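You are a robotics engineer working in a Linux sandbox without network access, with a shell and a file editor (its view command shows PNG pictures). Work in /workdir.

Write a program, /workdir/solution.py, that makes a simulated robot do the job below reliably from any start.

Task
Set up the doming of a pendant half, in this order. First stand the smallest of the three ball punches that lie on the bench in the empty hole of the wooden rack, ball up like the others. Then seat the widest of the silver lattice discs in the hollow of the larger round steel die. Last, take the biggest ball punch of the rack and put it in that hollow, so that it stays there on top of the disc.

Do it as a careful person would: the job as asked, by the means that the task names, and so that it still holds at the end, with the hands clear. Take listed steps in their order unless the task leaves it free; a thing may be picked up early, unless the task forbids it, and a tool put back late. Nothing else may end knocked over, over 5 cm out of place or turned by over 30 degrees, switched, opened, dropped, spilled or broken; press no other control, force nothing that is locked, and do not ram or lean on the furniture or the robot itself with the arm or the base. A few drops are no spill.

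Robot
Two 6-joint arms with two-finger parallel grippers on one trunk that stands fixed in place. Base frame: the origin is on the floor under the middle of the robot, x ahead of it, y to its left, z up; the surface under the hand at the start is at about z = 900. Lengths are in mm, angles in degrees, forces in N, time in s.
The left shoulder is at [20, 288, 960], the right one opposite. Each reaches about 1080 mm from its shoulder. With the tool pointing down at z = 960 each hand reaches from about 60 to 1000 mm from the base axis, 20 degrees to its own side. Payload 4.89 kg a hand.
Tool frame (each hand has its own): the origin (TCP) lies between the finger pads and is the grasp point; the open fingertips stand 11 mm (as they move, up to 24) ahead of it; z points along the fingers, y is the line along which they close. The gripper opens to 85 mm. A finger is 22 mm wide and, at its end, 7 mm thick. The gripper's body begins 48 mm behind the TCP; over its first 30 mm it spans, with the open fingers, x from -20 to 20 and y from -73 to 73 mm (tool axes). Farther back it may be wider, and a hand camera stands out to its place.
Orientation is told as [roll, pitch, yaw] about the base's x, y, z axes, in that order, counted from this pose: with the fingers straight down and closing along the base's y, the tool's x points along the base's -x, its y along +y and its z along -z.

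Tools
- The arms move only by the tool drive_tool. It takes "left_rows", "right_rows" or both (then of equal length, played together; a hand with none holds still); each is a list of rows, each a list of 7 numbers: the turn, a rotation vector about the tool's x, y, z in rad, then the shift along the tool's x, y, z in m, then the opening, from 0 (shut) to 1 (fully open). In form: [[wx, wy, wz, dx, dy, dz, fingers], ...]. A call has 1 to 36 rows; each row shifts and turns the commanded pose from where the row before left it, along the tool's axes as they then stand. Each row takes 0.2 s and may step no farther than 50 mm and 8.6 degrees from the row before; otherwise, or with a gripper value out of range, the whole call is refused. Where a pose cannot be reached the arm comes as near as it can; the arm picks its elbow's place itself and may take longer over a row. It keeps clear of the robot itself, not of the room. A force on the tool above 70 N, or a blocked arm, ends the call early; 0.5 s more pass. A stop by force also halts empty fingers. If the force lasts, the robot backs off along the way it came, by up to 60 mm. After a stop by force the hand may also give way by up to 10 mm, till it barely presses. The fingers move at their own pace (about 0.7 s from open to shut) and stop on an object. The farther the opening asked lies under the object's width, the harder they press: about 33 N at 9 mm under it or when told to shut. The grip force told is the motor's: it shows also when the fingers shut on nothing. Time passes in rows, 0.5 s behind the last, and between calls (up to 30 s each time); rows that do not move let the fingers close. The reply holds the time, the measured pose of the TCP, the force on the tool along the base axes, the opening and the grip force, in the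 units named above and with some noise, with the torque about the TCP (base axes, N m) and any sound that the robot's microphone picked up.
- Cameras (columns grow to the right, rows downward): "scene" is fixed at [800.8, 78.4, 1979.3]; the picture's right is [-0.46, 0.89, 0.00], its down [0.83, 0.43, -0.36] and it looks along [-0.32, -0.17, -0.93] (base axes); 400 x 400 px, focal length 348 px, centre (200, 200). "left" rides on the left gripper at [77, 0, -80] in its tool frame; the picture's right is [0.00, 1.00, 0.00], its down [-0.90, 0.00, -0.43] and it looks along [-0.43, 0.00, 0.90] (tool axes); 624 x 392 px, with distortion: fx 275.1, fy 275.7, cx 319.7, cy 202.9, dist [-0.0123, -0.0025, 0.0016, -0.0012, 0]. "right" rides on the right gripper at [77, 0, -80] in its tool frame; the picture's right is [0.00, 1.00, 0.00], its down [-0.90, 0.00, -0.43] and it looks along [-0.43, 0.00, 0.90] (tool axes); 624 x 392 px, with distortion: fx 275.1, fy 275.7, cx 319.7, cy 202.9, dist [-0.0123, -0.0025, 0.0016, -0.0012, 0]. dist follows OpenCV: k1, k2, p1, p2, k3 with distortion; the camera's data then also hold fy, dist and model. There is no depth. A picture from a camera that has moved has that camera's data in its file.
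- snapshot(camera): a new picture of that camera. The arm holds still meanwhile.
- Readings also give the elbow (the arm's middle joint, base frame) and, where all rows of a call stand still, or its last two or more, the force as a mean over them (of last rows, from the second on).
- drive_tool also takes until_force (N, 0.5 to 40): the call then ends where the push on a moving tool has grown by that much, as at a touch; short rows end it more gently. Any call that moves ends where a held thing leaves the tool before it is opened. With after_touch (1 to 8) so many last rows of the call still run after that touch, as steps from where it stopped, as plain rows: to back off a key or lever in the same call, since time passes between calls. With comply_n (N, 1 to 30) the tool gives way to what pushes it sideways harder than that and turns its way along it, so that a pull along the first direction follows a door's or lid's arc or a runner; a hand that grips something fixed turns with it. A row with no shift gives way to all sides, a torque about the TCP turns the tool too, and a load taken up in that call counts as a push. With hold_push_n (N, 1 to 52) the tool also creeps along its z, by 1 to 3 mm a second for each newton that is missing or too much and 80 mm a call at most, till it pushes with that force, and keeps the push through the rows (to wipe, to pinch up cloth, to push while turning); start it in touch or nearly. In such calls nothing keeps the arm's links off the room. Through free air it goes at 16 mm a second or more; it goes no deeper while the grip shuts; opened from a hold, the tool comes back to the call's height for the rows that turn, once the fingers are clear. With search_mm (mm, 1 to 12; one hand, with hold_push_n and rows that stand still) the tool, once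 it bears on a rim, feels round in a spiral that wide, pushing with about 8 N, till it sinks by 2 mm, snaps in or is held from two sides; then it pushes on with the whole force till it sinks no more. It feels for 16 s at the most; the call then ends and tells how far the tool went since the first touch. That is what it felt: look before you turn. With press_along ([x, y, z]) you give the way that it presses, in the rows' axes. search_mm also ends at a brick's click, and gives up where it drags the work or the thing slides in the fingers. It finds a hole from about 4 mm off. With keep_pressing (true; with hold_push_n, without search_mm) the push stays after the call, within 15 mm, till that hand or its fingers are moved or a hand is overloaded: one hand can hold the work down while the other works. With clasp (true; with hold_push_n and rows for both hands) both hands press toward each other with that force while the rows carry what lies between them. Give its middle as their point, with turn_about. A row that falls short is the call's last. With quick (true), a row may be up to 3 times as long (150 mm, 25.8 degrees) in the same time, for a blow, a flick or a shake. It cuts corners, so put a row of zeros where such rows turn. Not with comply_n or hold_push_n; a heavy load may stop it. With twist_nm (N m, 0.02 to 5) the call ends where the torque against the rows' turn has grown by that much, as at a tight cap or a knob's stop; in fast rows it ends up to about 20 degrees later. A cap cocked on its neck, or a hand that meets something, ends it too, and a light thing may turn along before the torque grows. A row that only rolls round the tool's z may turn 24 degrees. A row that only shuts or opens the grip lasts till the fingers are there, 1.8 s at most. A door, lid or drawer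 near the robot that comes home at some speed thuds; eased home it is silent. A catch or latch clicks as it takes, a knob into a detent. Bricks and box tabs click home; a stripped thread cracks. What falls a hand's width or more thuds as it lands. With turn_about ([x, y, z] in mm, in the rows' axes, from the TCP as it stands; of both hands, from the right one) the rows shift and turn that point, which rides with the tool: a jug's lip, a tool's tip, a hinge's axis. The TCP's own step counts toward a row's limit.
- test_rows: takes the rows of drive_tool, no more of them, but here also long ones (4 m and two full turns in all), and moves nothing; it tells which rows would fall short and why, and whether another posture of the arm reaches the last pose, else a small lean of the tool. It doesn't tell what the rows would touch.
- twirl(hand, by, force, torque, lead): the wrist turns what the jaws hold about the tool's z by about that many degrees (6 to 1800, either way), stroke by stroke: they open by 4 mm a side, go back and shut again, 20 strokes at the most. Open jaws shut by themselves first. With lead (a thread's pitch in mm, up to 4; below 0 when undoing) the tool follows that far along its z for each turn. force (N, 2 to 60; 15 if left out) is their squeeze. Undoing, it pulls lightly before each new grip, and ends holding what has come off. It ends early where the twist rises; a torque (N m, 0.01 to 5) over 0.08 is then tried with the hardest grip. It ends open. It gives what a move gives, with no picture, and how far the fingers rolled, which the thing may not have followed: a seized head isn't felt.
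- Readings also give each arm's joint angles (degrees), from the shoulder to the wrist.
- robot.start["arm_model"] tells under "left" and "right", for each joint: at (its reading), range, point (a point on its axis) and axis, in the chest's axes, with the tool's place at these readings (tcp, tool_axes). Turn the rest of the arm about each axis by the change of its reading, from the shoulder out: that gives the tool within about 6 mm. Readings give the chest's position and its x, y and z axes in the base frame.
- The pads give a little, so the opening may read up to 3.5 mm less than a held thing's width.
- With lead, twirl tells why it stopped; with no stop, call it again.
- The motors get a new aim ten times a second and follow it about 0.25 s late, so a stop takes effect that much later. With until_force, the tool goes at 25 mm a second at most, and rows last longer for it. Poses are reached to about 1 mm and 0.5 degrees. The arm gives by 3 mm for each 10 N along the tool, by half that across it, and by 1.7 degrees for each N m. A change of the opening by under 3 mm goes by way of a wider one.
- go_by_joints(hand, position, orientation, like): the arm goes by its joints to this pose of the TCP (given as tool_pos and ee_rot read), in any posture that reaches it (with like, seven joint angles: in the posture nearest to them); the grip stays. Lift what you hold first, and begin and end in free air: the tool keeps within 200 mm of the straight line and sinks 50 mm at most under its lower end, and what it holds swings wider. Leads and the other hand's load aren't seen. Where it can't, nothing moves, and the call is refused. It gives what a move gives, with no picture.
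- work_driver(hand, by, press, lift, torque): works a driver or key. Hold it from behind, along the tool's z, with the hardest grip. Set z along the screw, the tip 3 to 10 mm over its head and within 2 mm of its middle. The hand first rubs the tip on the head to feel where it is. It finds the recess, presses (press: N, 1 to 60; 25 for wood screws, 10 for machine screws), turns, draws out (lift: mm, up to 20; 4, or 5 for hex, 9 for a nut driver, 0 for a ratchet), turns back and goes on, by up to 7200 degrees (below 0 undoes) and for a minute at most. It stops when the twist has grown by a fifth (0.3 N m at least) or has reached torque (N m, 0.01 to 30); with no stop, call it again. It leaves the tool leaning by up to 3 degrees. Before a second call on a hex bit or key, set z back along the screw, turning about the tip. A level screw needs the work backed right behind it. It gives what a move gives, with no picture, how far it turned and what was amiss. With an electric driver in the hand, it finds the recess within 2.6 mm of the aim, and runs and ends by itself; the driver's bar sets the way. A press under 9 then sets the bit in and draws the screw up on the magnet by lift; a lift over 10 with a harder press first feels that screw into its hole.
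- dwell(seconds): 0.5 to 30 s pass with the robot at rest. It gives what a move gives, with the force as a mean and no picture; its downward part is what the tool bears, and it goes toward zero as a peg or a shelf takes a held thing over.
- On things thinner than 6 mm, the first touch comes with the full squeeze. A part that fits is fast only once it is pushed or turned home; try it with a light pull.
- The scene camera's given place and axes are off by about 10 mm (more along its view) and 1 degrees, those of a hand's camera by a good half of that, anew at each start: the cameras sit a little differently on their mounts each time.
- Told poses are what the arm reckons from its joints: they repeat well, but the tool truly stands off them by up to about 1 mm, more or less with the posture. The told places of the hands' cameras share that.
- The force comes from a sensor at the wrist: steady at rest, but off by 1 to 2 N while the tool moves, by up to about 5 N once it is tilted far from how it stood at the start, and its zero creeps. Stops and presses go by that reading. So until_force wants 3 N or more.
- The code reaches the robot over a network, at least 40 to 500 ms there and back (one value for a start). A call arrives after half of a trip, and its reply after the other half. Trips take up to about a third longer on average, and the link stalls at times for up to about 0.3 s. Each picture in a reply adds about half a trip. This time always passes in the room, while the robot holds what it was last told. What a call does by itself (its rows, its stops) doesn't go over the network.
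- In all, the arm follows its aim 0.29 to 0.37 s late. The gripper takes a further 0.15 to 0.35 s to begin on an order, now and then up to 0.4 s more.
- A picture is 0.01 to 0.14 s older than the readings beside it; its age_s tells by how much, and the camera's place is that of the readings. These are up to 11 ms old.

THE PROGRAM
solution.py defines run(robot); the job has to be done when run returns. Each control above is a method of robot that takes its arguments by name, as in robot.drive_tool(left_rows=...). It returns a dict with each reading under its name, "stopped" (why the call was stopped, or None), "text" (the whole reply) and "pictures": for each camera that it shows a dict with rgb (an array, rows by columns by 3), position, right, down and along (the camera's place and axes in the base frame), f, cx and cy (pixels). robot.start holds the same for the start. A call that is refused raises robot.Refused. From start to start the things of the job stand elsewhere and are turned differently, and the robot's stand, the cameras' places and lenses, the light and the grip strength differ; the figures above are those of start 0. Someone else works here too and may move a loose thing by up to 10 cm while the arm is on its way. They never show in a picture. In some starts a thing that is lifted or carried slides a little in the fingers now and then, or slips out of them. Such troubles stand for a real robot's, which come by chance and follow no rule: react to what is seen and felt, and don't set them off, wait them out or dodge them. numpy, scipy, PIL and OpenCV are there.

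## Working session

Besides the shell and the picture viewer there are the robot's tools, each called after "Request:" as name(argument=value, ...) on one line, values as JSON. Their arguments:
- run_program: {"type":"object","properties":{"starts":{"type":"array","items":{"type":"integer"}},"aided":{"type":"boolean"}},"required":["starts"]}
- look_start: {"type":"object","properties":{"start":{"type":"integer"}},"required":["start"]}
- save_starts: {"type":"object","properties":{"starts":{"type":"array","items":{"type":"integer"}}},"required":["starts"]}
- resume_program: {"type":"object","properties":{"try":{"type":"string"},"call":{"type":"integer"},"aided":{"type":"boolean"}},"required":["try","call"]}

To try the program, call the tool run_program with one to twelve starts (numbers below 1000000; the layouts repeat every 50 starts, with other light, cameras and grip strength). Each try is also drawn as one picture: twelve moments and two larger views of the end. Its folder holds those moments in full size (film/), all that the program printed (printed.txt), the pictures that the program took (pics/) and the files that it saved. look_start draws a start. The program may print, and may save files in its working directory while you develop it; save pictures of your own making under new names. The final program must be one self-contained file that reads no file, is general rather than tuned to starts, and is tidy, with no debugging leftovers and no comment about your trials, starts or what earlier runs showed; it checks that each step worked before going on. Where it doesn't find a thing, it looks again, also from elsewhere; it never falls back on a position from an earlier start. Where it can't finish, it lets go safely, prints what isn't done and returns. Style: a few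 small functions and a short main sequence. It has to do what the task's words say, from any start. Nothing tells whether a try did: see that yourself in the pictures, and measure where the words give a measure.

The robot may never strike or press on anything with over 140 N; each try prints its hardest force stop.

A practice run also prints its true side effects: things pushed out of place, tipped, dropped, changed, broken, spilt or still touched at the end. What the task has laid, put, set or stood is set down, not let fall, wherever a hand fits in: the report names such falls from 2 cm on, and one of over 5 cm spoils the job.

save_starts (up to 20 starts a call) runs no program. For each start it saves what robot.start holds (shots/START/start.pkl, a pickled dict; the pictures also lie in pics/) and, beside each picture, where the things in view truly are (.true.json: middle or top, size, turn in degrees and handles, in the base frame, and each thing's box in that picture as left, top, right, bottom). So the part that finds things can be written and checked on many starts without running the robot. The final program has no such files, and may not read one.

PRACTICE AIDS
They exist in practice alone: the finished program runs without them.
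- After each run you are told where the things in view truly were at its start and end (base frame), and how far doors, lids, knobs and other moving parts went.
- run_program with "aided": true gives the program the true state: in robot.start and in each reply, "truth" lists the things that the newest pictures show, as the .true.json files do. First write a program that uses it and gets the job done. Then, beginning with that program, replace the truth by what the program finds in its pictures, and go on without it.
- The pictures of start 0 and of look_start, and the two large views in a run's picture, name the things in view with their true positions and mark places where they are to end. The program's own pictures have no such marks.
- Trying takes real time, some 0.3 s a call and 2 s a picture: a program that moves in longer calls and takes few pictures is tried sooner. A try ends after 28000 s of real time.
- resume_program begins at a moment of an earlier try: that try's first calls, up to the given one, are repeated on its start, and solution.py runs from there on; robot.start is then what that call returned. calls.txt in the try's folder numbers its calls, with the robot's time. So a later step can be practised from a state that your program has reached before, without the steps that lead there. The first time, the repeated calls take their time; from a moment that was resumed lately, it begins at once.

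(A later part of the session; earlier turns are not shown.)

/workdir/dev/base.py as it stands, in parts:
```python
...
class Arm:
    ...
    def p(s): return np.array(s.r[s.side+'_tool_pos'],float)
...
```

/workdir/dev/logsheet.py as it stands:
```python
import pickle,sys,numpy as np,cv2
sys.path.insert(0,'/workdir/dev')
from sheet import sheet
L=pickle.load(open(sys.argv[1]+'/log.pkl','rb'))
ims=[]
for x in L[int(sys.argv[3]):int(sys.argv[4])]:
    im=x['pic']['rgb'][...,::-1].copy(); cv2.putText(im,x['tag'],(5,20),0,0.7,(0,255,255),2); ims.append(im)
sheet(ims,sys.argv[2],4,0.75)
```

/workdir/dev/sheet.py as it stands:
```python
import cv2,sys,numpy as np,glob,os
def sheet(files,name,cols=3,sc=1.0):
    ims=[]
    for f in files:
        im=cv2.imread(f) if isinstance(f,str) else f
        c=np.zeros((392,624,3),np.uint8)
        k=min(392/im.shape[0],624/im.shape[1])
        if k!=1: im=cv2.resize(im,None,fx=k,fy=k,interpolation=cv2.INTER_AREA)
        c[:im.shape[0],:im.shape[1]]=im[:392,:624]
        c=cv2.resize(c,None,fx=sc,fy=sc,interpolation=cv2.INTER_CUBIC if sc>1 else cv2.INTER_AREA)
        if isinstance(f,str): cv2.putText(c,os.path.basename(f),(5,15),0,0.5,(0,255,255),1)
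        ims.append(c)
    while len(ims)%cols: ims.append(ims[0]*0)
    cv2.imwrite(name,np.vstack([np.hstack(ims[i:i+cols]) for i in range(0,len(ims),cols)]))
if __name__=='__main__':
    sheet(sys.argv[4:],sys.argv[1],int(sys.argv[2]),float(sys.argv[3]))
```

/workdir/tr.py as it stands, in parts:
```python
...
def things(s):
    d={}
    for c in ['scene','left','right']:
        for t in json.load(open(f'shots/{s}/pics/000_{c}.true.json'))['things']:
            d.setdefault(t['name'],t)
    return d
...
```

View /workdir/start0/pics/000_scene.png

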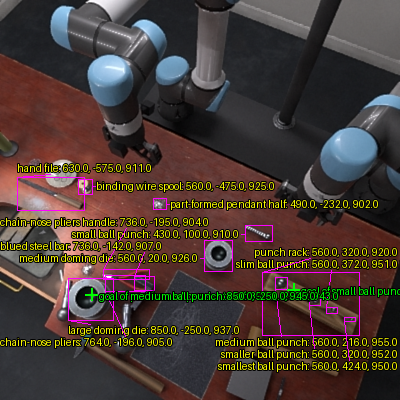

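```bash
cd /workdir; ls runs/008_start0 runs/006_start1 pics; python dev/logsheet.py runs/008_start0 pics/a.png 0 16; python dev/logsheet.py runs/008_start0 pics/b.png 16 32; cat t5.py t6.py
```

```text
pics:
a.png
b.png
l0.png
r0.png
sc0.png

runs/006_start1:
calls.txt
film
film.png
log.pkl
pics
printed.txt
solution.py

runs/008_start0:
calls.txt
film
film.png
log.pkl
pics
printed.txt
solution.py
import pickle,sys
sys.path.insert(0,'dev')
from base import *; from kin import Kin
np.set_printoptions(suppress=True,linewidth=150,precision=0)
st=pickle.load(open('shots/0/start.pkl','rb'))
K=Kin(st,'right'); KL=Kin(st,'left')
def aim(az,tilt,spin=0): return ori(0,-tilt,az)@Rot.from_euler('z',spin,degrees=True).as_matrix()
print('rack, right arm, camera on top')
for P in ([510,166,957],[510,266,957],[610,166,957],[610,266,957]):
  for al in (70,80):
    for az in (-15,0,15,30):
        R=aim(az,al); q=K.ik(np.array(P)-14*R[:,2],R,[40,20,0+100,170,90,0])
        print(P,al,az,q, K.fk(q)[2][3:].ravel() if q is not None else None)
print('die')
for P in ([900,-200,990],[900,-300,990],[593,-345,990],[609,-258,990],[685,-194,990],[550,-400,990]):
    for t in (0,15,45,55):
        az=np.degrees(np.arctan2(P[1]+288,P[0]))
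        print(P,t,K.ik(np.array(P),aim(az,t),K.at))
import pickle,sys
sys.path.insert(0,'dev')
from cam import *; from tr import things
np.set_printoptions(suppress=True,linewidth=150,precision=2)
rows=[];ims=[]
for s in range(50):
    st=pickle.load(open(f'shots/{s}/start.pkl','rb')); T=things(s)
    org=np.array(T['small ball punch']['centre'])+[130,220,-10]
    for c in('left','right'):
        v=View(st['pictures'][c]); a,b=redness(v.rgb,1.5)
        m=a>0.35
        out=[np.median(a[m]),np.median(b[m]),np.median(v.rgb[m][:,0])]
        for P in (org+[20,-80,40],org+[0,-333,52]):
            px=v.project(P).astype(int)
            out+= [a[px[1],px[0]],b[px[1],px[0]]] if 0<px[0]<624 and 0<px[1]<392 else [np.nan]*2
        g=v.rgb[40:100,250:380].astype(np.float32); out.append(np.std((g-cv2.GaussianBlur(g,(0,0),1.5))))
        rows.append(out)
        if s<6:
            ims.append(cv2.applyColorMap(np.clip((a+0.2)*200,0,255).astype(np.uint8),cv2.COLORMAP_JET))
rows=np.array(rows)
print(np.nanpercentile(rows,[0,5,25,50,75,95,100],axis=0))
print(np.argsort(-rows[:,-1])[:8]/2, np.argsort(rows[:,0])[:8]/2,np.argsort(rows[:,2])[:8]/2)
from sheet import sheet
sheet(ims,'pics/a.png',4,0.75)
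```

View /workdir/pics/a.png

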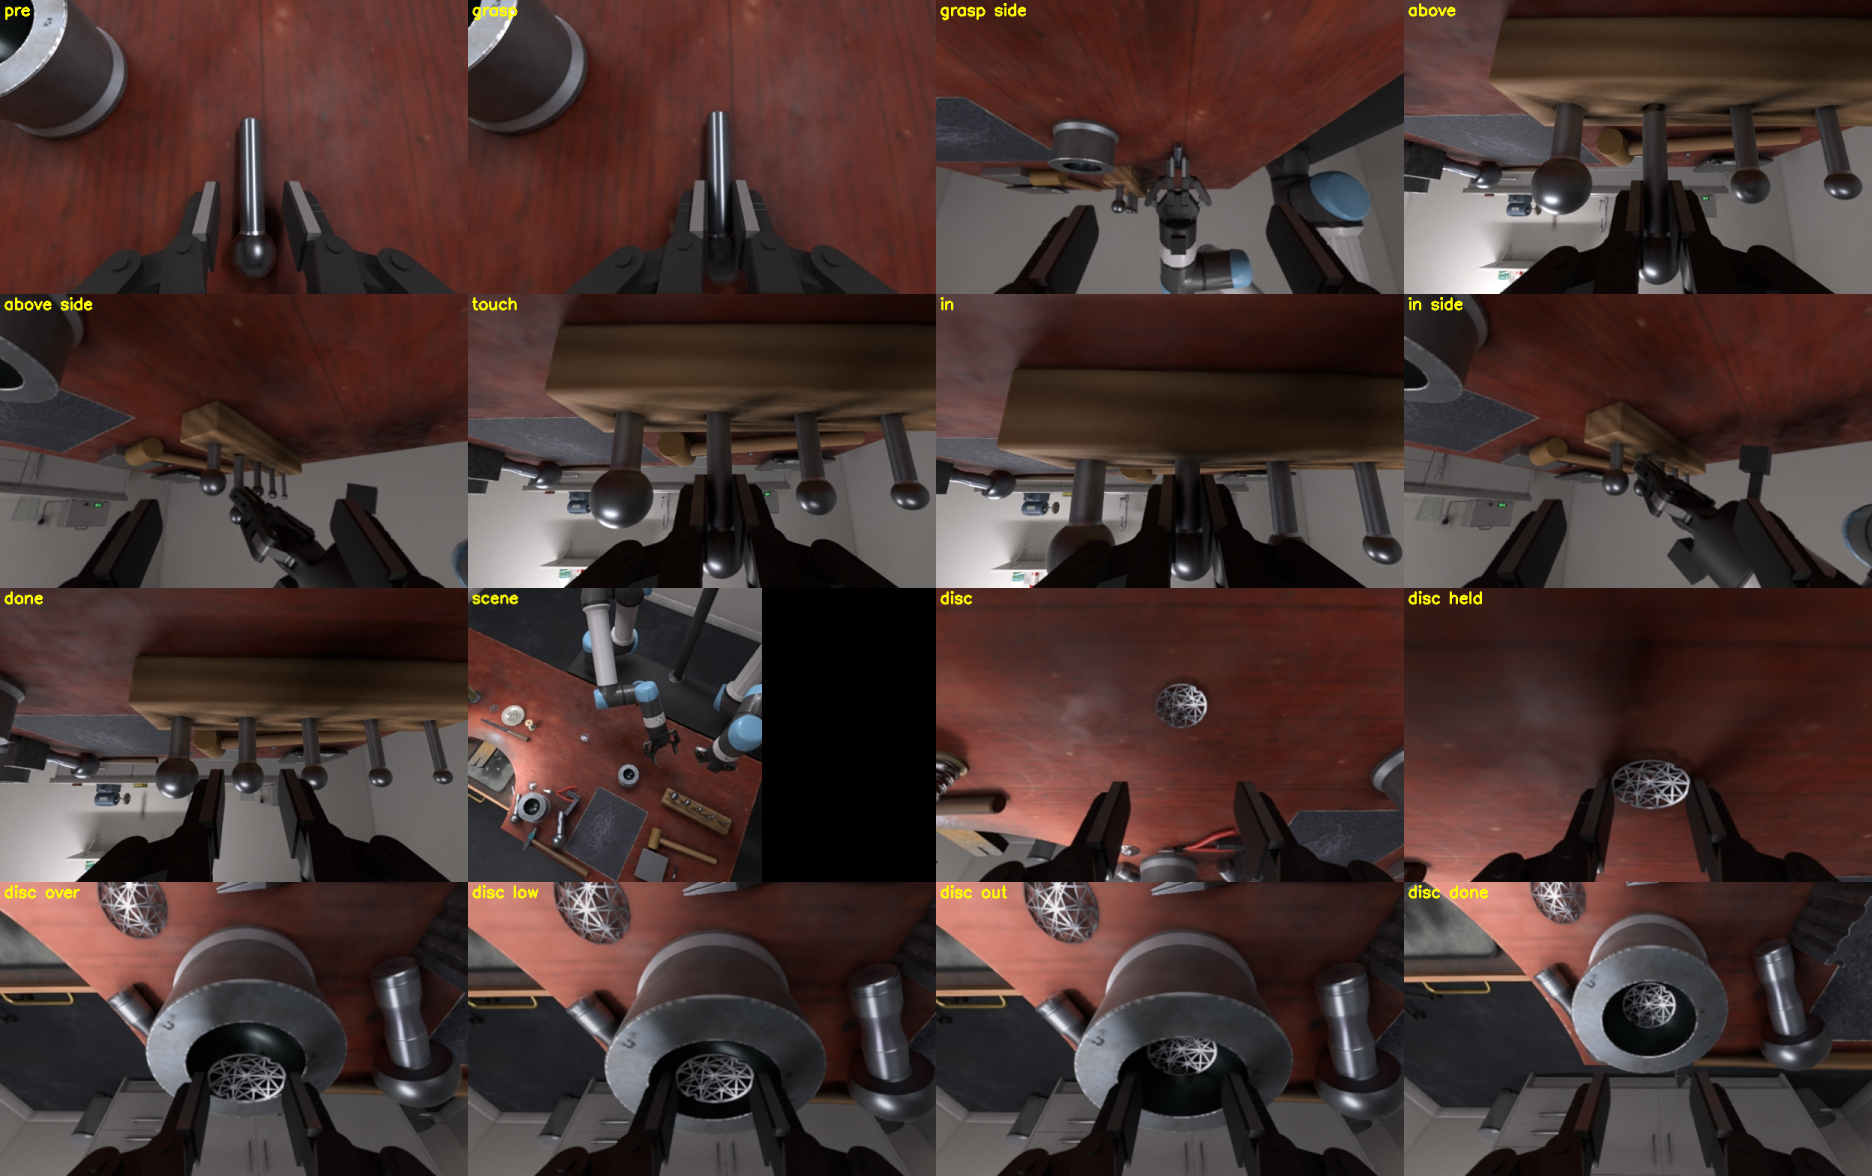

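View /workdir/pics/b.png

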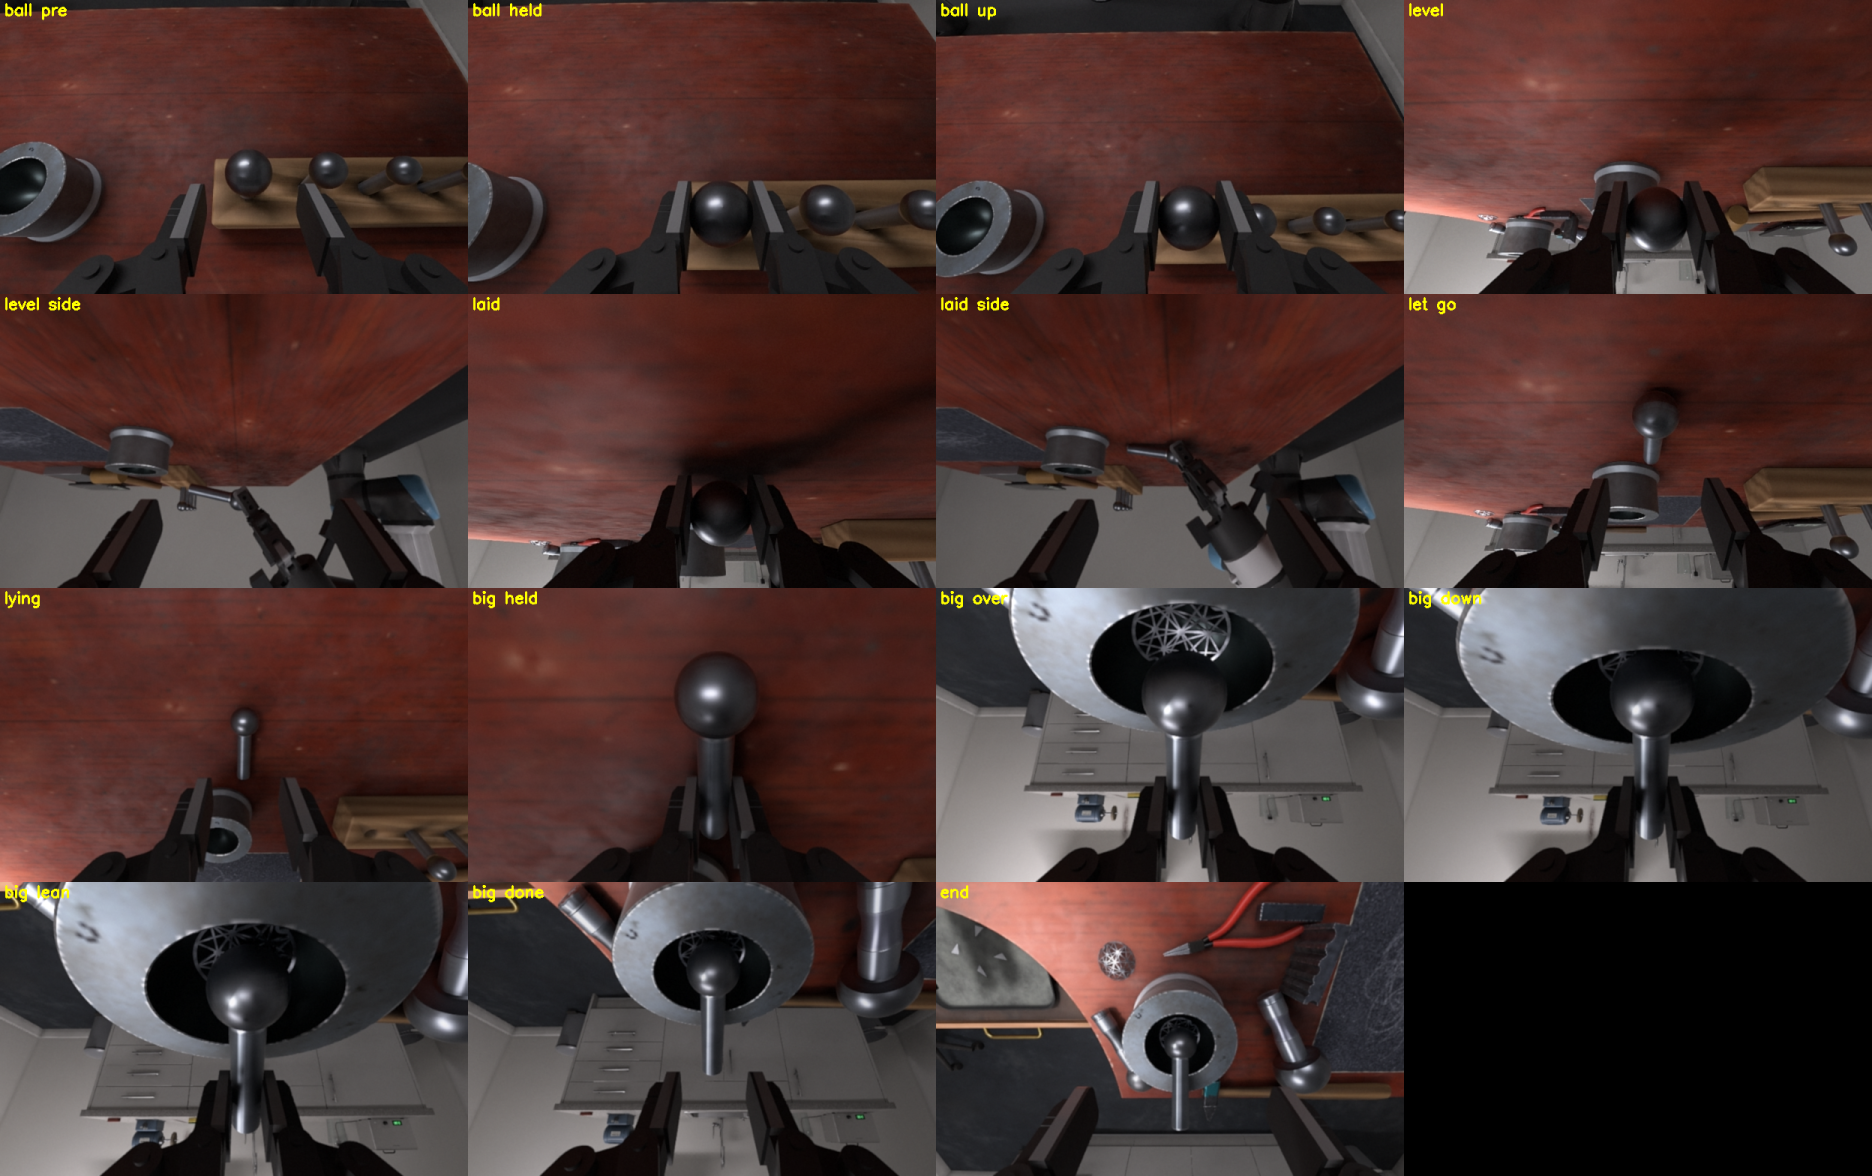

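```bash
cd /workdir; cat > t7.py <<'E'
import pickle,sys
sys.path.insert(0,'dev')
from base import *; from kin import Kin; from tr import things
np.set_printoptions(suppress=True,linewidth=150,precision=2)
st=pickle.load(open('shots/0/start.pkl','rb'))
for k,v in st['arm_model']['right'].items(): print(k,v)
for s in range(50):
    T=things(s); g=lambda n:np.array(T[n]['centre'][:2]) if n in T else np.array([np.nan]*2)
    d=g('part-formed pendant half'); D=g('large doming die')
    b=lambda p:round(float(np.degrees(np.arctan2(p[1]+288,p[0]-20))),0)
    print(s,g('small ball punch'),d,b(d),D,b(D),T.get('large doming die',{}).get('yaw'),np.linalg.norm(d-D).round(), np.linalg.norm(d-g('small ball punch')-[130,-80]).round())
E
python t7.py; cat runs/006_start1/printed.txt | head -50 | cut -c1-250
```

```text
at [3.62, -5.14, 0.0, 84.07, 78.89, 90.02, 3.6]
range [[-170.0, 170.0], [-95.0, 112.0], [0.0, 0.0], [2.0, 164.0], [-66.0, 273.0], [-170.0, 170.0], [-175.0, 175.0]]
point [[60.0, -420.0, 0.0], [51.3, -282.3, 0.0], [51.3, -282.3, 0.0], [21.6, -415.4, 423.3], [405.5, -391.1, 498.6], [397.5, -264.4, 498.6], [497.2, -258.1, 398.5]]
axis [[0.0, 0.0, 1.0], [-0.0631, 0.998, 0.0], [0.0, 0.0, 0.0], [-0.0631, 0.998, 0.0], [0.0631, -0.998, 0.0], [-0.998, -0.0631, 0.0006], [-0.0005, -0.0004, -1.0]]
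slides [False, False, False, False, False, False, False]
tcp [497.1, -258.2, 256.5]
tool_axes [[-1.0, -0.0003, 0.0005], [-0.0003, 1.0, -0.0004], [-0.0005, -0.0004, -1.0]]
0 [430. 100.] [ 490. -232.] 7.0 [ 850. -250.] 3.0 -90.0 360.0 262.0
1 [380. 100.] [ 508. -191.] 11.0 [ 800. -250.] 3.0 -90.0 298.0 211.0
2 [430.  50.] [ 654. -154.] 12.0 [ 850. -300.] -1.0 -90.0 244.0 156.0
3 [430.  50.] [ 680. -309.] -2.0 [ 850. -300.] -1.0 -90.0 170.0 304.0
4 [480. 100.] [ 579. -140.] 15.0 [ 900. -250.] 2.0 -90.0 339.0 163.0
5 [380. 150.] [ 573. -180.] 11.0 [ 800. -200.] 6.0 -90.0 228.0 258.0
6 [480. 100.] [ 544. -127.] 17.0 [ 675. -256.] 3.0 -180.0 184.0 161.0
7 [430. 100.] [ 591. -190.] 10.0 [ 850. -250.] 3.0 -90.0 266.0 212.0
8 [480. 150.] [ 545. -218.] 8.0 [ 900. -200.] 6.0 -90.0 355.0 295.0
9 [380. 100.] [ 475. -119.] 20.0 [ 800. -250.] 3.0 -90.0 350.0 143.0
10 [480. 150.] [596. -85.] 19.0 [ 900. -200.] 6.0 -90.0 325.0 156.0
11 [430. 100.] [ 612. -133.] 15.0 [ 652. -361.] -7.0 149.0 231.0 162.0
12 [480. 100.] [ 714. -169.] 10.0 [ 900. -250.] 2.0 -90.0 203.0 216.0
13 [380. 100.] [ 571. -149.] 14.0 [ 593. -345.] -6.0 115.0 197.0 180.0
14 [480. 150.] [ 643. -141.] 13.0 [ 900. -200.] 6.0 -90.0 264.0 214.0
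15 [430. 150.] [489. -47.] 27.0 [ 850. -200.] 6.0 -90.0 392.0 137.0
16 [430. 100.] [ 600. -144.] 14.0 [ 850. -250.] 3.0 -90.0 272.0 169.0
17 [380. 100.] [ 578. -391.] -10.0 [ 800. -250.] 3.0 -90.0 263.0 417.0
18 [430. 150.] [ 531. -208.] 9.0 [ 679. -302.] -1.0 107.0 175.0 280.0
19 [380. 100.] [ 552. -343.] -6.0 [ 800. -250.] 3.0 -90.0 265.0 365.0
20 [480. 100.] [ 690. -207.] 7.0 [ 900. -250.] 2.0 -90.0 214.0 241.0
21 [380. 100.] [ 458. -308.] -3.0 [ 800. -250.] 3.0 -90.0 347.0 332.0
22 [480. 100.] [ 660. -123.] 14.0 [ 732. -361.] -6.0 26.0 249.0 151.0
23 [430. 150.] [ 667. -279.] 1.0 [ 850. -200.] 6.0 -90.0 199.0 365.0
24 [430. 150.] [ 659. -229.] 5.0 [ 850. -200.] 6.0 -90.0 193.0 315.0
25 [380. 150.] [479. -42.] 28.0 [ 609. -258.] 3.0 81.0 252.0 116.0
26 [380. 100.] [ 437. -320.] -4.0 [ 800. -250.] 3.0 -90.0 370.0 348.0
27 [480. 100.] [ 674. -245.] 4.0 [ 900. -250.] 2.0 -90.0 226.0 273.0
28 [430. 150.] [ 583. -167.] 12.0 [ 850. -200.] 6.0 -90.0 269.0 238.0
29 [430. 150.] [651. -99.] 17.0 [ 850. -200.] 6.0 -90.0 223.0 192.0
30 [380. 100.] [ 591. -398.] -11.0 [ 800. -250.] 3.0 -90.0 256.0 426.0
31 [430. 150.] [ 627. -221.] 6.0 [ 850. -200.] 6.0 -90.0 224.0 299.0
32 [480. 100.] [ 703. -251.] 3.0 [ 900. -250.] 2.0 -90.0 197.0 287.0
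33 [480.  50.] [ 562. -264.] 3.0 [ 900. -300.] -1.0 -90.0 340.0 239.0
34 [430. 100.] [ 632. -395.] -10.0 [ 617. -275.] 1.0 119.0 121.0 421.0
35 [430.  50.] [ 525. -303.] -2.0 [ 635. -306.] -2.0 173.0 110.0 275.0
36 [380.  50.] [ 618. -291.] -0.0 [ 800. -300.] -1.0 -90.0 182.0 282.0
37 [430. 150.] [ 606. -273.] 1.0 [ 850. -200.] 6.0 -90.0 255.0 346.0
38 [430.  50.] [ 619. -450.] -15.0 [ 850. -300.] -1.0 -90.0 275.0 424.0
39 [380. 100.] [ 494. -155.] 16.0 [ 800. -250.] 3.0 -90.0 320.0 176.0
40 [480. 100.] [ 596. -353.] -6.0 [ 900. -250.] 2.0 -90.0 321.0 373.0
41 [480. 100.] [ 720. -149.] 11.0 [ 900. -250.] 2.0 -90.0 206.0 202.0
42 [430. 100.] [ 560. -297.] -1.0 [ 647. -265.] 2.0 -90.0 93.0 317.0
43 [430. 150.] [ 681. -216.] 6.0 [ 850. -200.] 6.0 -90.0 170.0 311.0
44 [480. 100.] [ 645. -307.] -2.0 [ 685. -194.] 8.0 146.0 120.0 329.0
45 [480. 150.] [ 671. -239.] 4.0 [ 900. -200.] 6.0 -90.0 232.0 315.0
46 [430. 100.] [ 536. -360.] -8.0 [ 850. -250.] 3.0 -90.0 333.0 381.0
47 [430. 100.] [617. -99.] 18.0 [ 850. -250.] 3.0 -90.0 278.0 132.0
48 [430.  50.] [ 628. -372.] -8.0 [ 850. -300.] -1.0 -90.0 233.0 349.0
49 [480. 150.] [701. -84.] 17.0 [ 684. -263.] 2.0 63.0 180.0 179.0
left move [ 390.9  220.  1063.8] err [-0.7  0.2 -0.4] 0.14 stop None F [0.1, -0.2, 0.4] w 85.2 q [10.8, -17.1, 0.0, 116.0, 98.8, 89.9, 10.8] t 1.9 []
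left move [ 410.4  186.1 1063.8] err [ 0.5 -0.1  0. ] 0.14 stop None F [-0.7, 0.3, 0.1] w 85.2 q [15.2, -11.6, 0.0, 111.9, 100.2, 90.1, 75.1] t 5.8 []
left move [ 410.4  253.9 1063.8] err [ 0.1 -0.1 -0.2] 0.3 stop None F [0.7, -0.5, -0.1] w 85.2 q [5.0, -16.9, 0.0, 115.9, 99.0, 89.8, -54.8] t 11.4 []
left move [ 463.8  220.  1064.9] err [-0.3  0.   0.3] 0.28 stop None F [-0.2, -0.3, 0.0] w 85.2 q [7.4, 6.5, 0.0, 91.7, 73.4, 87.1, 6.5] t 15.4 []
left move [ 279.1  220.  1070.1] err [ 0.5 -0.1 -0.3] 0.29 stop None F [0.0, 0.5, -0.6] w 85.2 q [24.4, -43.8, 0.0, 136.3, 115.5, 100.1, 22.6] t 19.2 []
left move [ 417.3  150.8 1053. ] err [-0.6 -0.3  0.4] 0.22 stop None F [0.8, -0.4, 1.1] w 85.2 q [29.0, 6.5, 0.0, 94.9, 80.5, 107.2, 30.0] t 22.6 []
left move [ 417.3  289.2 1053. ] err [-0.4  0.5  0.1] 0.18 stop None F [-0.5, 0.8, -1.5] w 85.2 q [-15.6, -14.7, 0.0, 115.4, 84.1, 68.8, -16.6] t 26.2 []
left move [ 421.   220.  1000.6] err [0.3 0.2 0.3] 0.22 stop None F [-0.4, -0.5, 0.3] w 85.2 q [10.1, -10.5, 0.0, 120.6, 110.1, 90.2, 10.3] t 29.2 []
left move [ 450.  250. 1100.] err [-0.2  0.1 -0.2] 0.22 stop None F [-0.2, -0.2, 0.0] w 85.2 q [5.1, -11.9, 0.0, 106.8, 95.0, 89.8, 5.1] t 32.1 []
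left move [ 501.   268.  1040.6] err [0.5 0.  0. ] 0.25 stop None F [-0.3, 0.1, 0.4] w 85.2 q [2.2, -4.1, 0.0, 109.1, 104.7, 89.8, 2.3] t 33.4 []
left move [ 544.4  268.  1024.9] err [ 0.1 -0.5  0.3] 0.15 stop None F [0.0, -0.4, 0.9] w 85.2 q [1.8, 16.0, 0.0, 86.0, 77.0, 89.2, 1.5] t 36.4 []
left move [ 523.   290.5 1037.6] err [-0.8 -0.3  0.7] 0.15 stop None F [-0.7, 0.4, -1.0] w 85.2 q [-8.7, 1.5, 0.0, 102.8, 91.6, 74.6, 49.4] t 40.5 []
left move [ 523.   245.5 1037.6] err [ 1.2  0.8 -0.7] 0.52 stop None F [0.4, -0.8, 1.3] w 85.2 q [12.1, 9.4, 0.0, 94.0, 89.2, 104.7, -45.8] t 46.0 []
left move [ 450.  250. 1100.] err [-0.7  0.5 -0.2] 0.22 stop None F [0.3, -0.3, -0.3] w 85.2 q [5.2, -12.0, 0.0, 107.0, 95.2, 90.0, 5.1] t 50.0 []
left move [414.8 100.  954.9] err [-1.1  0.  -0.7] 0.49 stop None F [0.0, 0.2, 0.5] w 85.2 q [21.3, 12.5, 0.0, 101.8, 90.9, 81.5, 19.1] t 52.0 []
left move [380.  112.5 965.4] err [ 0.9 -0.8  0.4] 0.33 stop None F [-0.2, -0.5, -0.1] w 85.2 q [26.3, -3.3, 0.0, 120.0, 116.3, 89.9, 116.4] t 56.8 []
left move [ 354.8  157.5 1281.1] err [ 0.1 -0.3 -0.6] 0.37 stop None F [0.0, -0.4, 0.0] w 85.2 q [22.0, -12.3, 0.0, 80.2, 67.7, 90.2, 21.9] t 61.7 []
right move [ 390.9 -220.  1063.8] err [ 0.   0.2 -0.4] 0.22 stop None F [0.3, 0.3, 0.9] w 85.2 q [10.8, -17.0, 0.0, 115.9, 98.8, 89.8, 10.7] t 63.6 []
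right move [ 410.4 -253.9 1063.8] err [0.4 0.7 0.1] 0.41 stop None F [-0.8, 0.2, -0.3] w 85.2 q [5.4, -16.7, 0.0, 115.6, 98.9, 90.3, -54.7] t 67.7 []
right move [ 410.4 -186.1 1063.8] err [-0.4 -0.1  0.1] 0.36 stop None F [-0.3, -1.0, -0.1] w 85.2 q [14.9, -11.9, 0.0, 112.3, 100.5, 89.6, 74.9] t 73.4 []
right move [ 463.8 -220.  1064.9] err [ 0.1  0.1 -0.3] 0.28 stop None F [-0.1, 0.2, -0.3] w 85.2 q [7.4, 6.7, 0.0, 91.6, 73.3, 87.0, 6.5] t 77.4 []
right move [ 279.1 -220.  1070.1] err [-0.2 -0.3  0.4] 0.2 stop None F [0.1, 0.0, 0.4] w 85.2 q [24.3, -44.0, 0.0, 136.2, 115.2, 100.1, 22.4] t 81.1 []
right move [ 417.3 -289.2 1053. ] err [0.5 0.4 0.2] 0.3 stop None F [-0.1, 0.0, 0.3] w 85.2 q [-15.6, -14.7, 0.0, 115.6, 84.5, 68.5, -16.6] t 84.7 []
right move [ 417.3 -150.8 1053. ] err [-0.2 -0.   0.3] 0.29 stop None F [-0.7, 0.4, -1.2] w 85.2 q [29.0, 6.3, 0.0, 95.1, 80.6, 107.1, 29.8] t 88.3 []
right move [ 421.  -220.  1000.6] err [-0.8  0.3  0.9] 0.22 stop None F [-0.6, 0.7, 0.5] w 85.2 q [10.2, -10.6, 0.0, 120.6, 110.0, 90.2, 10.1] t 91.4 []
right move [ 353.6 -158.8 1289.9] err [ 0.9 -0.6  0. ] 0.14 stop None F [0.4, 0.0, 0.5] w 85.2 q [21.6, -12.2, 0.0, 78.7, 66.6, 90.0, 21.5] t 95.2 []
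right move [ 354.5 -159.4 1150. ] err [-0.3  0.2  0.3] 0.5 stop None F [0.0, -0.2, 0.0] w 85.2 q [21.6, -16.5, 0.0, 102.8, 86.1, 89.9, 22.0] t 96.9 []
right move [ 478. -171. 1150.] err [ 1.   0.3 -0.1] 0.32 stop None F [-0.3, 0.2, 0.9] w 85.2 q [14.7, -2.9, 0.0, 91.8, 88.6, 89.9, 14.6] t 98.5 []
right move [ 542.8 -191.   936.9] err [0.1 0.5 0.6] 0.41 stop None F [-0.3, 0.2, 0.4] w 85.2 q [9.1, 22.4, 0.0, 90.9, 88.8, 86.1, 8.0] t 100.4 []
right move [ 520.5 -191.   957.4] err [ 0.8 -0.3 -0. ] 0.41 stop None F [0.4, -0.1, 0.5] w 85.2 q [11.4, 6.8, 0.0, 110.8, 117.6, 90.3, 11.4] t 103.7 []
right move [ 512.3 -202.7  957.4] err [-0.3 -0.4  0.4] 0.25 stop None F [-0.2, 0.3, 0.1] w 85.2 q [10.0, 4.9, 0.0, 113.0, 118.0, 89.8, 80.1] t 107.9 []
right move [ 511.4 -192.9  975.5] err [ 0.4 -0.2  0.2] 0.24 stop None F [-0.6, 0.3, -0.2] w 85.2 q [11.2, 4.4, 0.0, 110.7, 115.1, 89.9, 41.1] t 111.3 []
right move [ 511.8 -193.1 1150. ] err [-0.2  0.3 -0.3] 0.35 stop None F [-0.4, 0.1, 0.0] w 85.2 q [11.2, -0.6, 0.0, 89.5, 88.8, 89.8, 11.4] t 114.6 []
right move [ 485. -670. 1150.] err [ 10.6 191.    1.8] 0.5 stop stopped in row 9 (right hand): the arm was blocked (upper arm on something outside); the commanded pose is now the measured one F [0.1, 0.1, 0.0] w 85.2 q [-25.8, -9.8, 0.0, 97.8, 87.9, 
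right move [ 549.8 -690.   935.9] err [-53.8 208.  211.8] 24.9 stop stopped in row 2 (right hand): the arm was blocked; the commanded pose is now the measured one F [0.0, 0.2, 0.3] w 85.2 q [-26.0, -9.4, 0.0, 98.0, 88.2, 89.6, -26.2] t 118.0 []
right move [ 527.5 -690.   956.4] err [-31.9 209.  190.9] 0.41 stop stopped in row 2 (right hand): the arm was blocked (upper arm on something outside); the commanded pose is now the measured one F [-0.8, -0.1, 0.3] w 85.2 q [-25.9, -9.6, 0.0, 98.1, 
right move [ 519.3 -701.7  956.4] err [-22.7 221.  190.8] 70.2 stop stopped in row 2 (right hand): the arm was blocked (upper arm on something outside); the commanded pose is now the measured one F [-0.2, 0.1, -0.3] w 85.2 q [-25.7, -9.7, 0.0, 98.2, 
right move [ 518.4 -691.9  974.5] err [-21.7 213.3 172.5] 30.41 stop stopped in row 2 (right hand): the arm was blocked (upper arm on something outside); the commanded pose is now the measured one F [-0.7, -0.2, 0.0] w 85.2 q [-25.6, -9.9, 0.0, 98.5,
right move [ 496.3 -478.8 1150. ] err [ 0.6  0.5 -0.3] 0.25 stop None F [-0.7, -0.4, -0.2] w 85.2 q [-25.4, -9.6, 0.0, 97.7, 87.9, 89.8, -25.3] t 132.2 []
right move [ 702. -299. 1150.] err [-0.7  0.8 -1.3] 0.67 stop None F [-0.9, 0.2, 0.4] w 85.2 q [-1.0, 20.8, 0.0, 64.2, 84.5, 90.2, -1.4] t 134.4 []
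right move [ 766.4 -319.   988.9] err [ 1.3 -1.3  0.2] 0.64 stop None F [-1.1, 0.6, 0.2] w 85.2 q [-2.6, 48.9, 0.0, 39.4, 63.7, 90.6, -2.1] t 136.1 []
right move [ 723.  -319.  1004.6] err [ 1.   0.2 -0.5] 0.41 stop None F [-0.3, -0.7, -0.2] w 85.2 q [-2.7, 25.1, 0.0, 79.4, 104.1, 90.1, -2.8] t 139.2 []
right move [ 728.9 -310.5 1004.6] err [-0.9  0.1 -0.2] 0.17 stop None F [-0.1, 0.0, 0.1] w 85.2 q [-2.1, 25.6, 0.0, 78.8, 104.5, 90.1, 67.9] t 143.4 []
right move [ 716.8 -310.2 1022.6] err [ 0.4 -0.2 -0.5] 0.44 stop None F [-0.1, 0.0, -0.8] w 85.2 q [-2.2, 23.4, 0.0, 79.4, 103.1, 89.9, 27.8] t 146.9 []
right move [ 717.2 -310.4 1100. ] err [ 0.4  0.1 -0.2] 0.37 stop None F [-0.4, 0.0, 0.1] w 85.2 q [-2.1, 22.5, 0.0, 69.0, 91.2, 90.2, -2.1] t 150.1 []
right move [ 808.2 -250.  1038.5] err [-0.2  0.4  0.9] 0.24 stop None F [-0.3, -0.5, -0.1] w 85.2 q [2.8, 38.5, 0.0, 53.1, 91.5, 90.2, 2.9] t 151.7 []
right move [ 791.2 -250.  1038.4] err [-0.   0.8  0. ] 0.12 stop None F [0.3, -0.8, 0.3] w 85.2 q [3.1, 27.8, 0.0, 75.3, 118.2, 90.8, 3.1] t 154.5 []
right move [ 804.1 -242.9 1038.5] err [ 0.4 -0.4 -0.1] 0.3 stop None F [-0.3, 0.0, 0.8] w 85.2 q [3.3, 38.0, 0.0, 54.2, 92.3, 90.2, -56.9] t 158.6 []
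```

```bash
cd /workdir; cut -c1-170 runs/008_start0/printed.txt | head -60; cat runs/008_start0/calls.txt | head -20
```

```text
right move [ 430. -150. 1030.] err [ 0.1 -0.7  0. ] 0.23 stop None F [-1.1, -2.7, 0.1] w 85.2 q [-5.6, -13.2, 0.0, 127.7, 108.7, 45.3, -97.9] t 3.6 []
left move [ 430.   115.  1047.4] err [-0.6  0.2  0.7] 0.22 stop None F [1.1, 1.8, 2.6] w 34.5 q [4.3, -11.6, 0.0, 122.1, 113.3, 54.0, 95.1] t 7.1 []
left move [430.  115.  937.4] err [ 1.  -0.2  0.2] 0.14 stop None F [1.3, 2.1, 2.5] w 34.5 q [4.3, -1.7, 0.0, 132.7, 133.7, 53.9, 95.1] t 8.6 []
left move [430.  115.  927.4] err [0.4 0.5 0.3] 0.1 stop None F [0.8, 1.4, 2.7] w 34.5 q [4.2, -0.7, 0.0, 133.5, 135.7, 54.0, 95.1] t 12.1 []
left grip 0 14.0 32.8 [0.2, 2.1, 2.8] None
in tool [3.68773604e+01 1.81232345e-02 5.21039927e+01] [ 0.76604444 -0.00224375  0.64278369]
left move [ 430.2  115.6 1027.6] err [-1.1 -0.4 -0.3] 0.1 stop None F [0.8, 2.2, 1.1] w 14.0 q [4.3, -10.4, 0.0, 124.6, 117.2, 54.0, 95.3] t 19.0 []
alpha 50.00017188163603
[ 5.00918850e-17 -2.24374748e-03 -9.99997483e-01]
left move [ 443.8  228.  1081.7] err [-0.4 -0.1  0.2] 0.32 stop None F [3.2, -0.5, -1.2] w 14.0 q [15.3, -23.2, 0.0, 142.1, 168.2, 101.8, 9.9] t 23.3 []
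left move [ 543.8  268.  1071.7] err [0.5 0.  0.2] 0.28 stop None F [2.8, 0.0, -1.6] w 14.0 q [3.6, -10.3, 0.0, 135.8, 175.4, 93.0, 2.4] t 24.8 []
left move [ 543.8  268.  1006.7] err [0.2 0.1 0.3] 0.3 stop None F [2.9, 0.0, -0.9] w 14.0 q [3.3, -1.6, 0.0, 141.2, 189.5, 92.4, 1.8] t 26.6 []
left move [ 543.8  268.  1006.7] err [ 0.2  0.1 -0. ] 0.44 stop None F [3.0, -0.1, -1.1] w 14.0 q [3.0, -1.5, 0.0, 141.4, 190.0, 91.9, 2.0] t 27.8 []
right move [ 450.  118. 1030.] err [-0.7  0.7  0.7] 0.37 stop None F [-1.5, -3.3, 2.2] w 85.2 q [38.1, 12.8, 0.0, 115.4, 172.0, 78.2, -12.4] t 30.1 []
   TRUTH small ball punch [559.0, 268.0, 989.0] 179.0 180 [944.0, 1034.0]
left move [543.8 268.  995.7] err [0.8 0.1 1.3] 0.35 stop None F [3.0, -0.3, -1.9] w 14.0 q [3.6, 0.2, 0.0, 141.6, 191.6, 93.0, 2.4] t 37.0 []
   TRUTH small ball punch [561.0, 268.0, 980.0] 180.0 180 [934.0, 1025.0]
   TRUTH punch rack [560.0, 320.0, 920.0] -90.0 0 [900.0, 940.0]
time: 58.0
left_tool_pos: [545.3, 267.8, 969.6]
left_ee_rot: [-0.2, -50.2, 2.9]
left_force: [2.5, -2.8, 5.7]
left_mean force: [2.46, -0.28, 5.55]
left_wrist_torque: [-0.08, -0.01, 0.0]
left_width: 13.7
left_grip_force: 33.3
left_joint angles: [4.9, 6.0, 0.0, 142.7, 198.6, 95.8, 5.1]
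left_elbow: [103.1, 409.0, 1383.0]
right_tool_pos: [449.3, 118.5, 1030.6]
right_ee_rot: [-0.5, -45.2, 55.5]
right_force: [-1.8, -3.2, 2.0]
right_mean force: [-1.5, -3.09, 2.1]
right_wrist_torque: [0.19, -0.05, 0.04]
right_width: 85.2
right_grip_force: 0.1
right_joint angles: [38.1, 12.8, 0.0, 115.4, 172.3, 78.2, -12.4]
right_elbow: [130.0, -356.1, 1373.9]
left joints allow a turn about the tool's z of: [170.0, -170.0]
the left tool went since the first touch: [0.8, 0.1, -0.9]
chest position: [-0.2, 0.0, 960.0]
chest axes: [[1.0, 0.0, 0.0001], [0.0, 1.0, 0.0001], [-0.0001, -0.0001, 1.0]]
   TRUTH small ball punch [561.0, 269.0, 953.0] -168.0 180 [908.0, 999.0]
   TRUTH punch rack [561.0, 321.0, 920.0] -90.0 0 [900.0, 940.0]
depth [-1.70769571 -0.75826927 32.08450895]
left move [545.3 268.  966.7] err [-0.4  0.5  2.7] 1.0 stop stopped in row 2 (left hand): the force on the tool changed by as much as was asked; the commanded pose now li
depth [-1.64787781 -0.79750488 32.19696563]
left grip 30 30.0 0.0 [3.2, -0.8, -0.1] None
left move [ 499.1  267.  1008.2] err [ 0.7  0.8 -0.3] 0.0 stop None F [3.4, -0.6, -0.3] w 30.0 q [5.3, -7.6, 0.0, 146.1, 188.1, 95.4, 4.6] t 66.0 []
   TRUTH small ball punch [561.0, 269.0, 953.0] -168.0 180 [908.0, 998.0]
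   TRUTH punch rack [561.0, 321.0, 920.0] -90.0 0 [900.0, 940.0]
left move [ 450.  250. 1150.] err [-0.4  0.3  0.1] 0.32 stop None F [0.1, -0.2, -0.2] w 30.0 q [5.2, -12.1, 0.0, 99.6, 87.7, 90.0, 4.9] t 69.9 []
right move [ 480. -100. 1150.] err [ 0.2 -0.4  0.5] 0.41 stop None F [-0.1, 0.0, 0.3] w 85.2 q [22.4, 2.3, 0.0, 86.5, 89.1, 89.6, 22.2] t 74.5 []
right move [ 490. -232. 1002.] err [-0.6 -0.6  1. ] 0.31 stop None F [-0.4, -0.9, 1.8] w 56.4 q [8.3, -8.1, 0.0, 123.7, 130.3, 92.4, 7.9] t 76.4 []
right move [ 489.1 -232.   935.5] err [ 0.7 -0.6 -0.6] 0.0 stop None F [-0.2, -0.7, 1.8] w 56.0 q [8.2, -2.1, 0.0, 130.1, 142.8, 92.4, 7.8] t 79.3 []
right move [ 489.1 -232.   925.5] err [-0.2  0.2 -0.2] 0.0 stop None F [-0.4, -0.6, 1.3] w 56.0 q [8.3, -1.0, 0.0, 130.9, 144.7, 92.4, 8.0] t 81.2 []
right grip 33 40.4 19.5 [-0.5, -0.7, 1.4] None
[ 4.94242223 -0.08309136 22.6948355 ]
right move [ 488.9 -231.8 1035.2] err [ 0.  -0.2  0.4] 0.0 stop None F [-0.7, -0.8, 1.5] w 40.4 q [8.3, -10.2, 0.0, 120.3, 124.9, 92.4, 8.0] t 87.4 []
right move [ 848.9 -249.9 1022.2] err [-0.8 -0.1 -0.7] 0.0 stop None F [-0.9, -0.6, 1.4] w 40.4 q [2.9, 36.3, 0.0, 64.5, 115.7, 91.0, 2.7] t 90.3 []
right move [ 848.9 -249.9 1002.2] err [0.5 0.2 0.1] 0.0 stop None F [-0.5, -0.7, 1.4] w 40.4 q [2.9, 37.1, 0.0, 66.1, 118.1, 91.0, 2.7] t 91.6 []
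1 3.6 s drive_tool
2 7.1 s drive_tool
3 8.6 s drive_tool
4 9.9 s dwell
5 10.1 s snapshot
6 12.1 s drive_tool
7 13.8 s drive_tool
8 15.1 s dwell
9 15.3 s snapshot
10 16.8 s dwell
11 17.0 s snapshot
12 19.0 s drive_tool
13 23.3 s drive_tool
14 24.8 s drive_tool
15 26.6 s drive_tool
16 27.8 s drive_tool
17 30.1 s drive_tool
18 31.4 s dwell
19 31.6 s snapshot
20 33.0 s dwell
```

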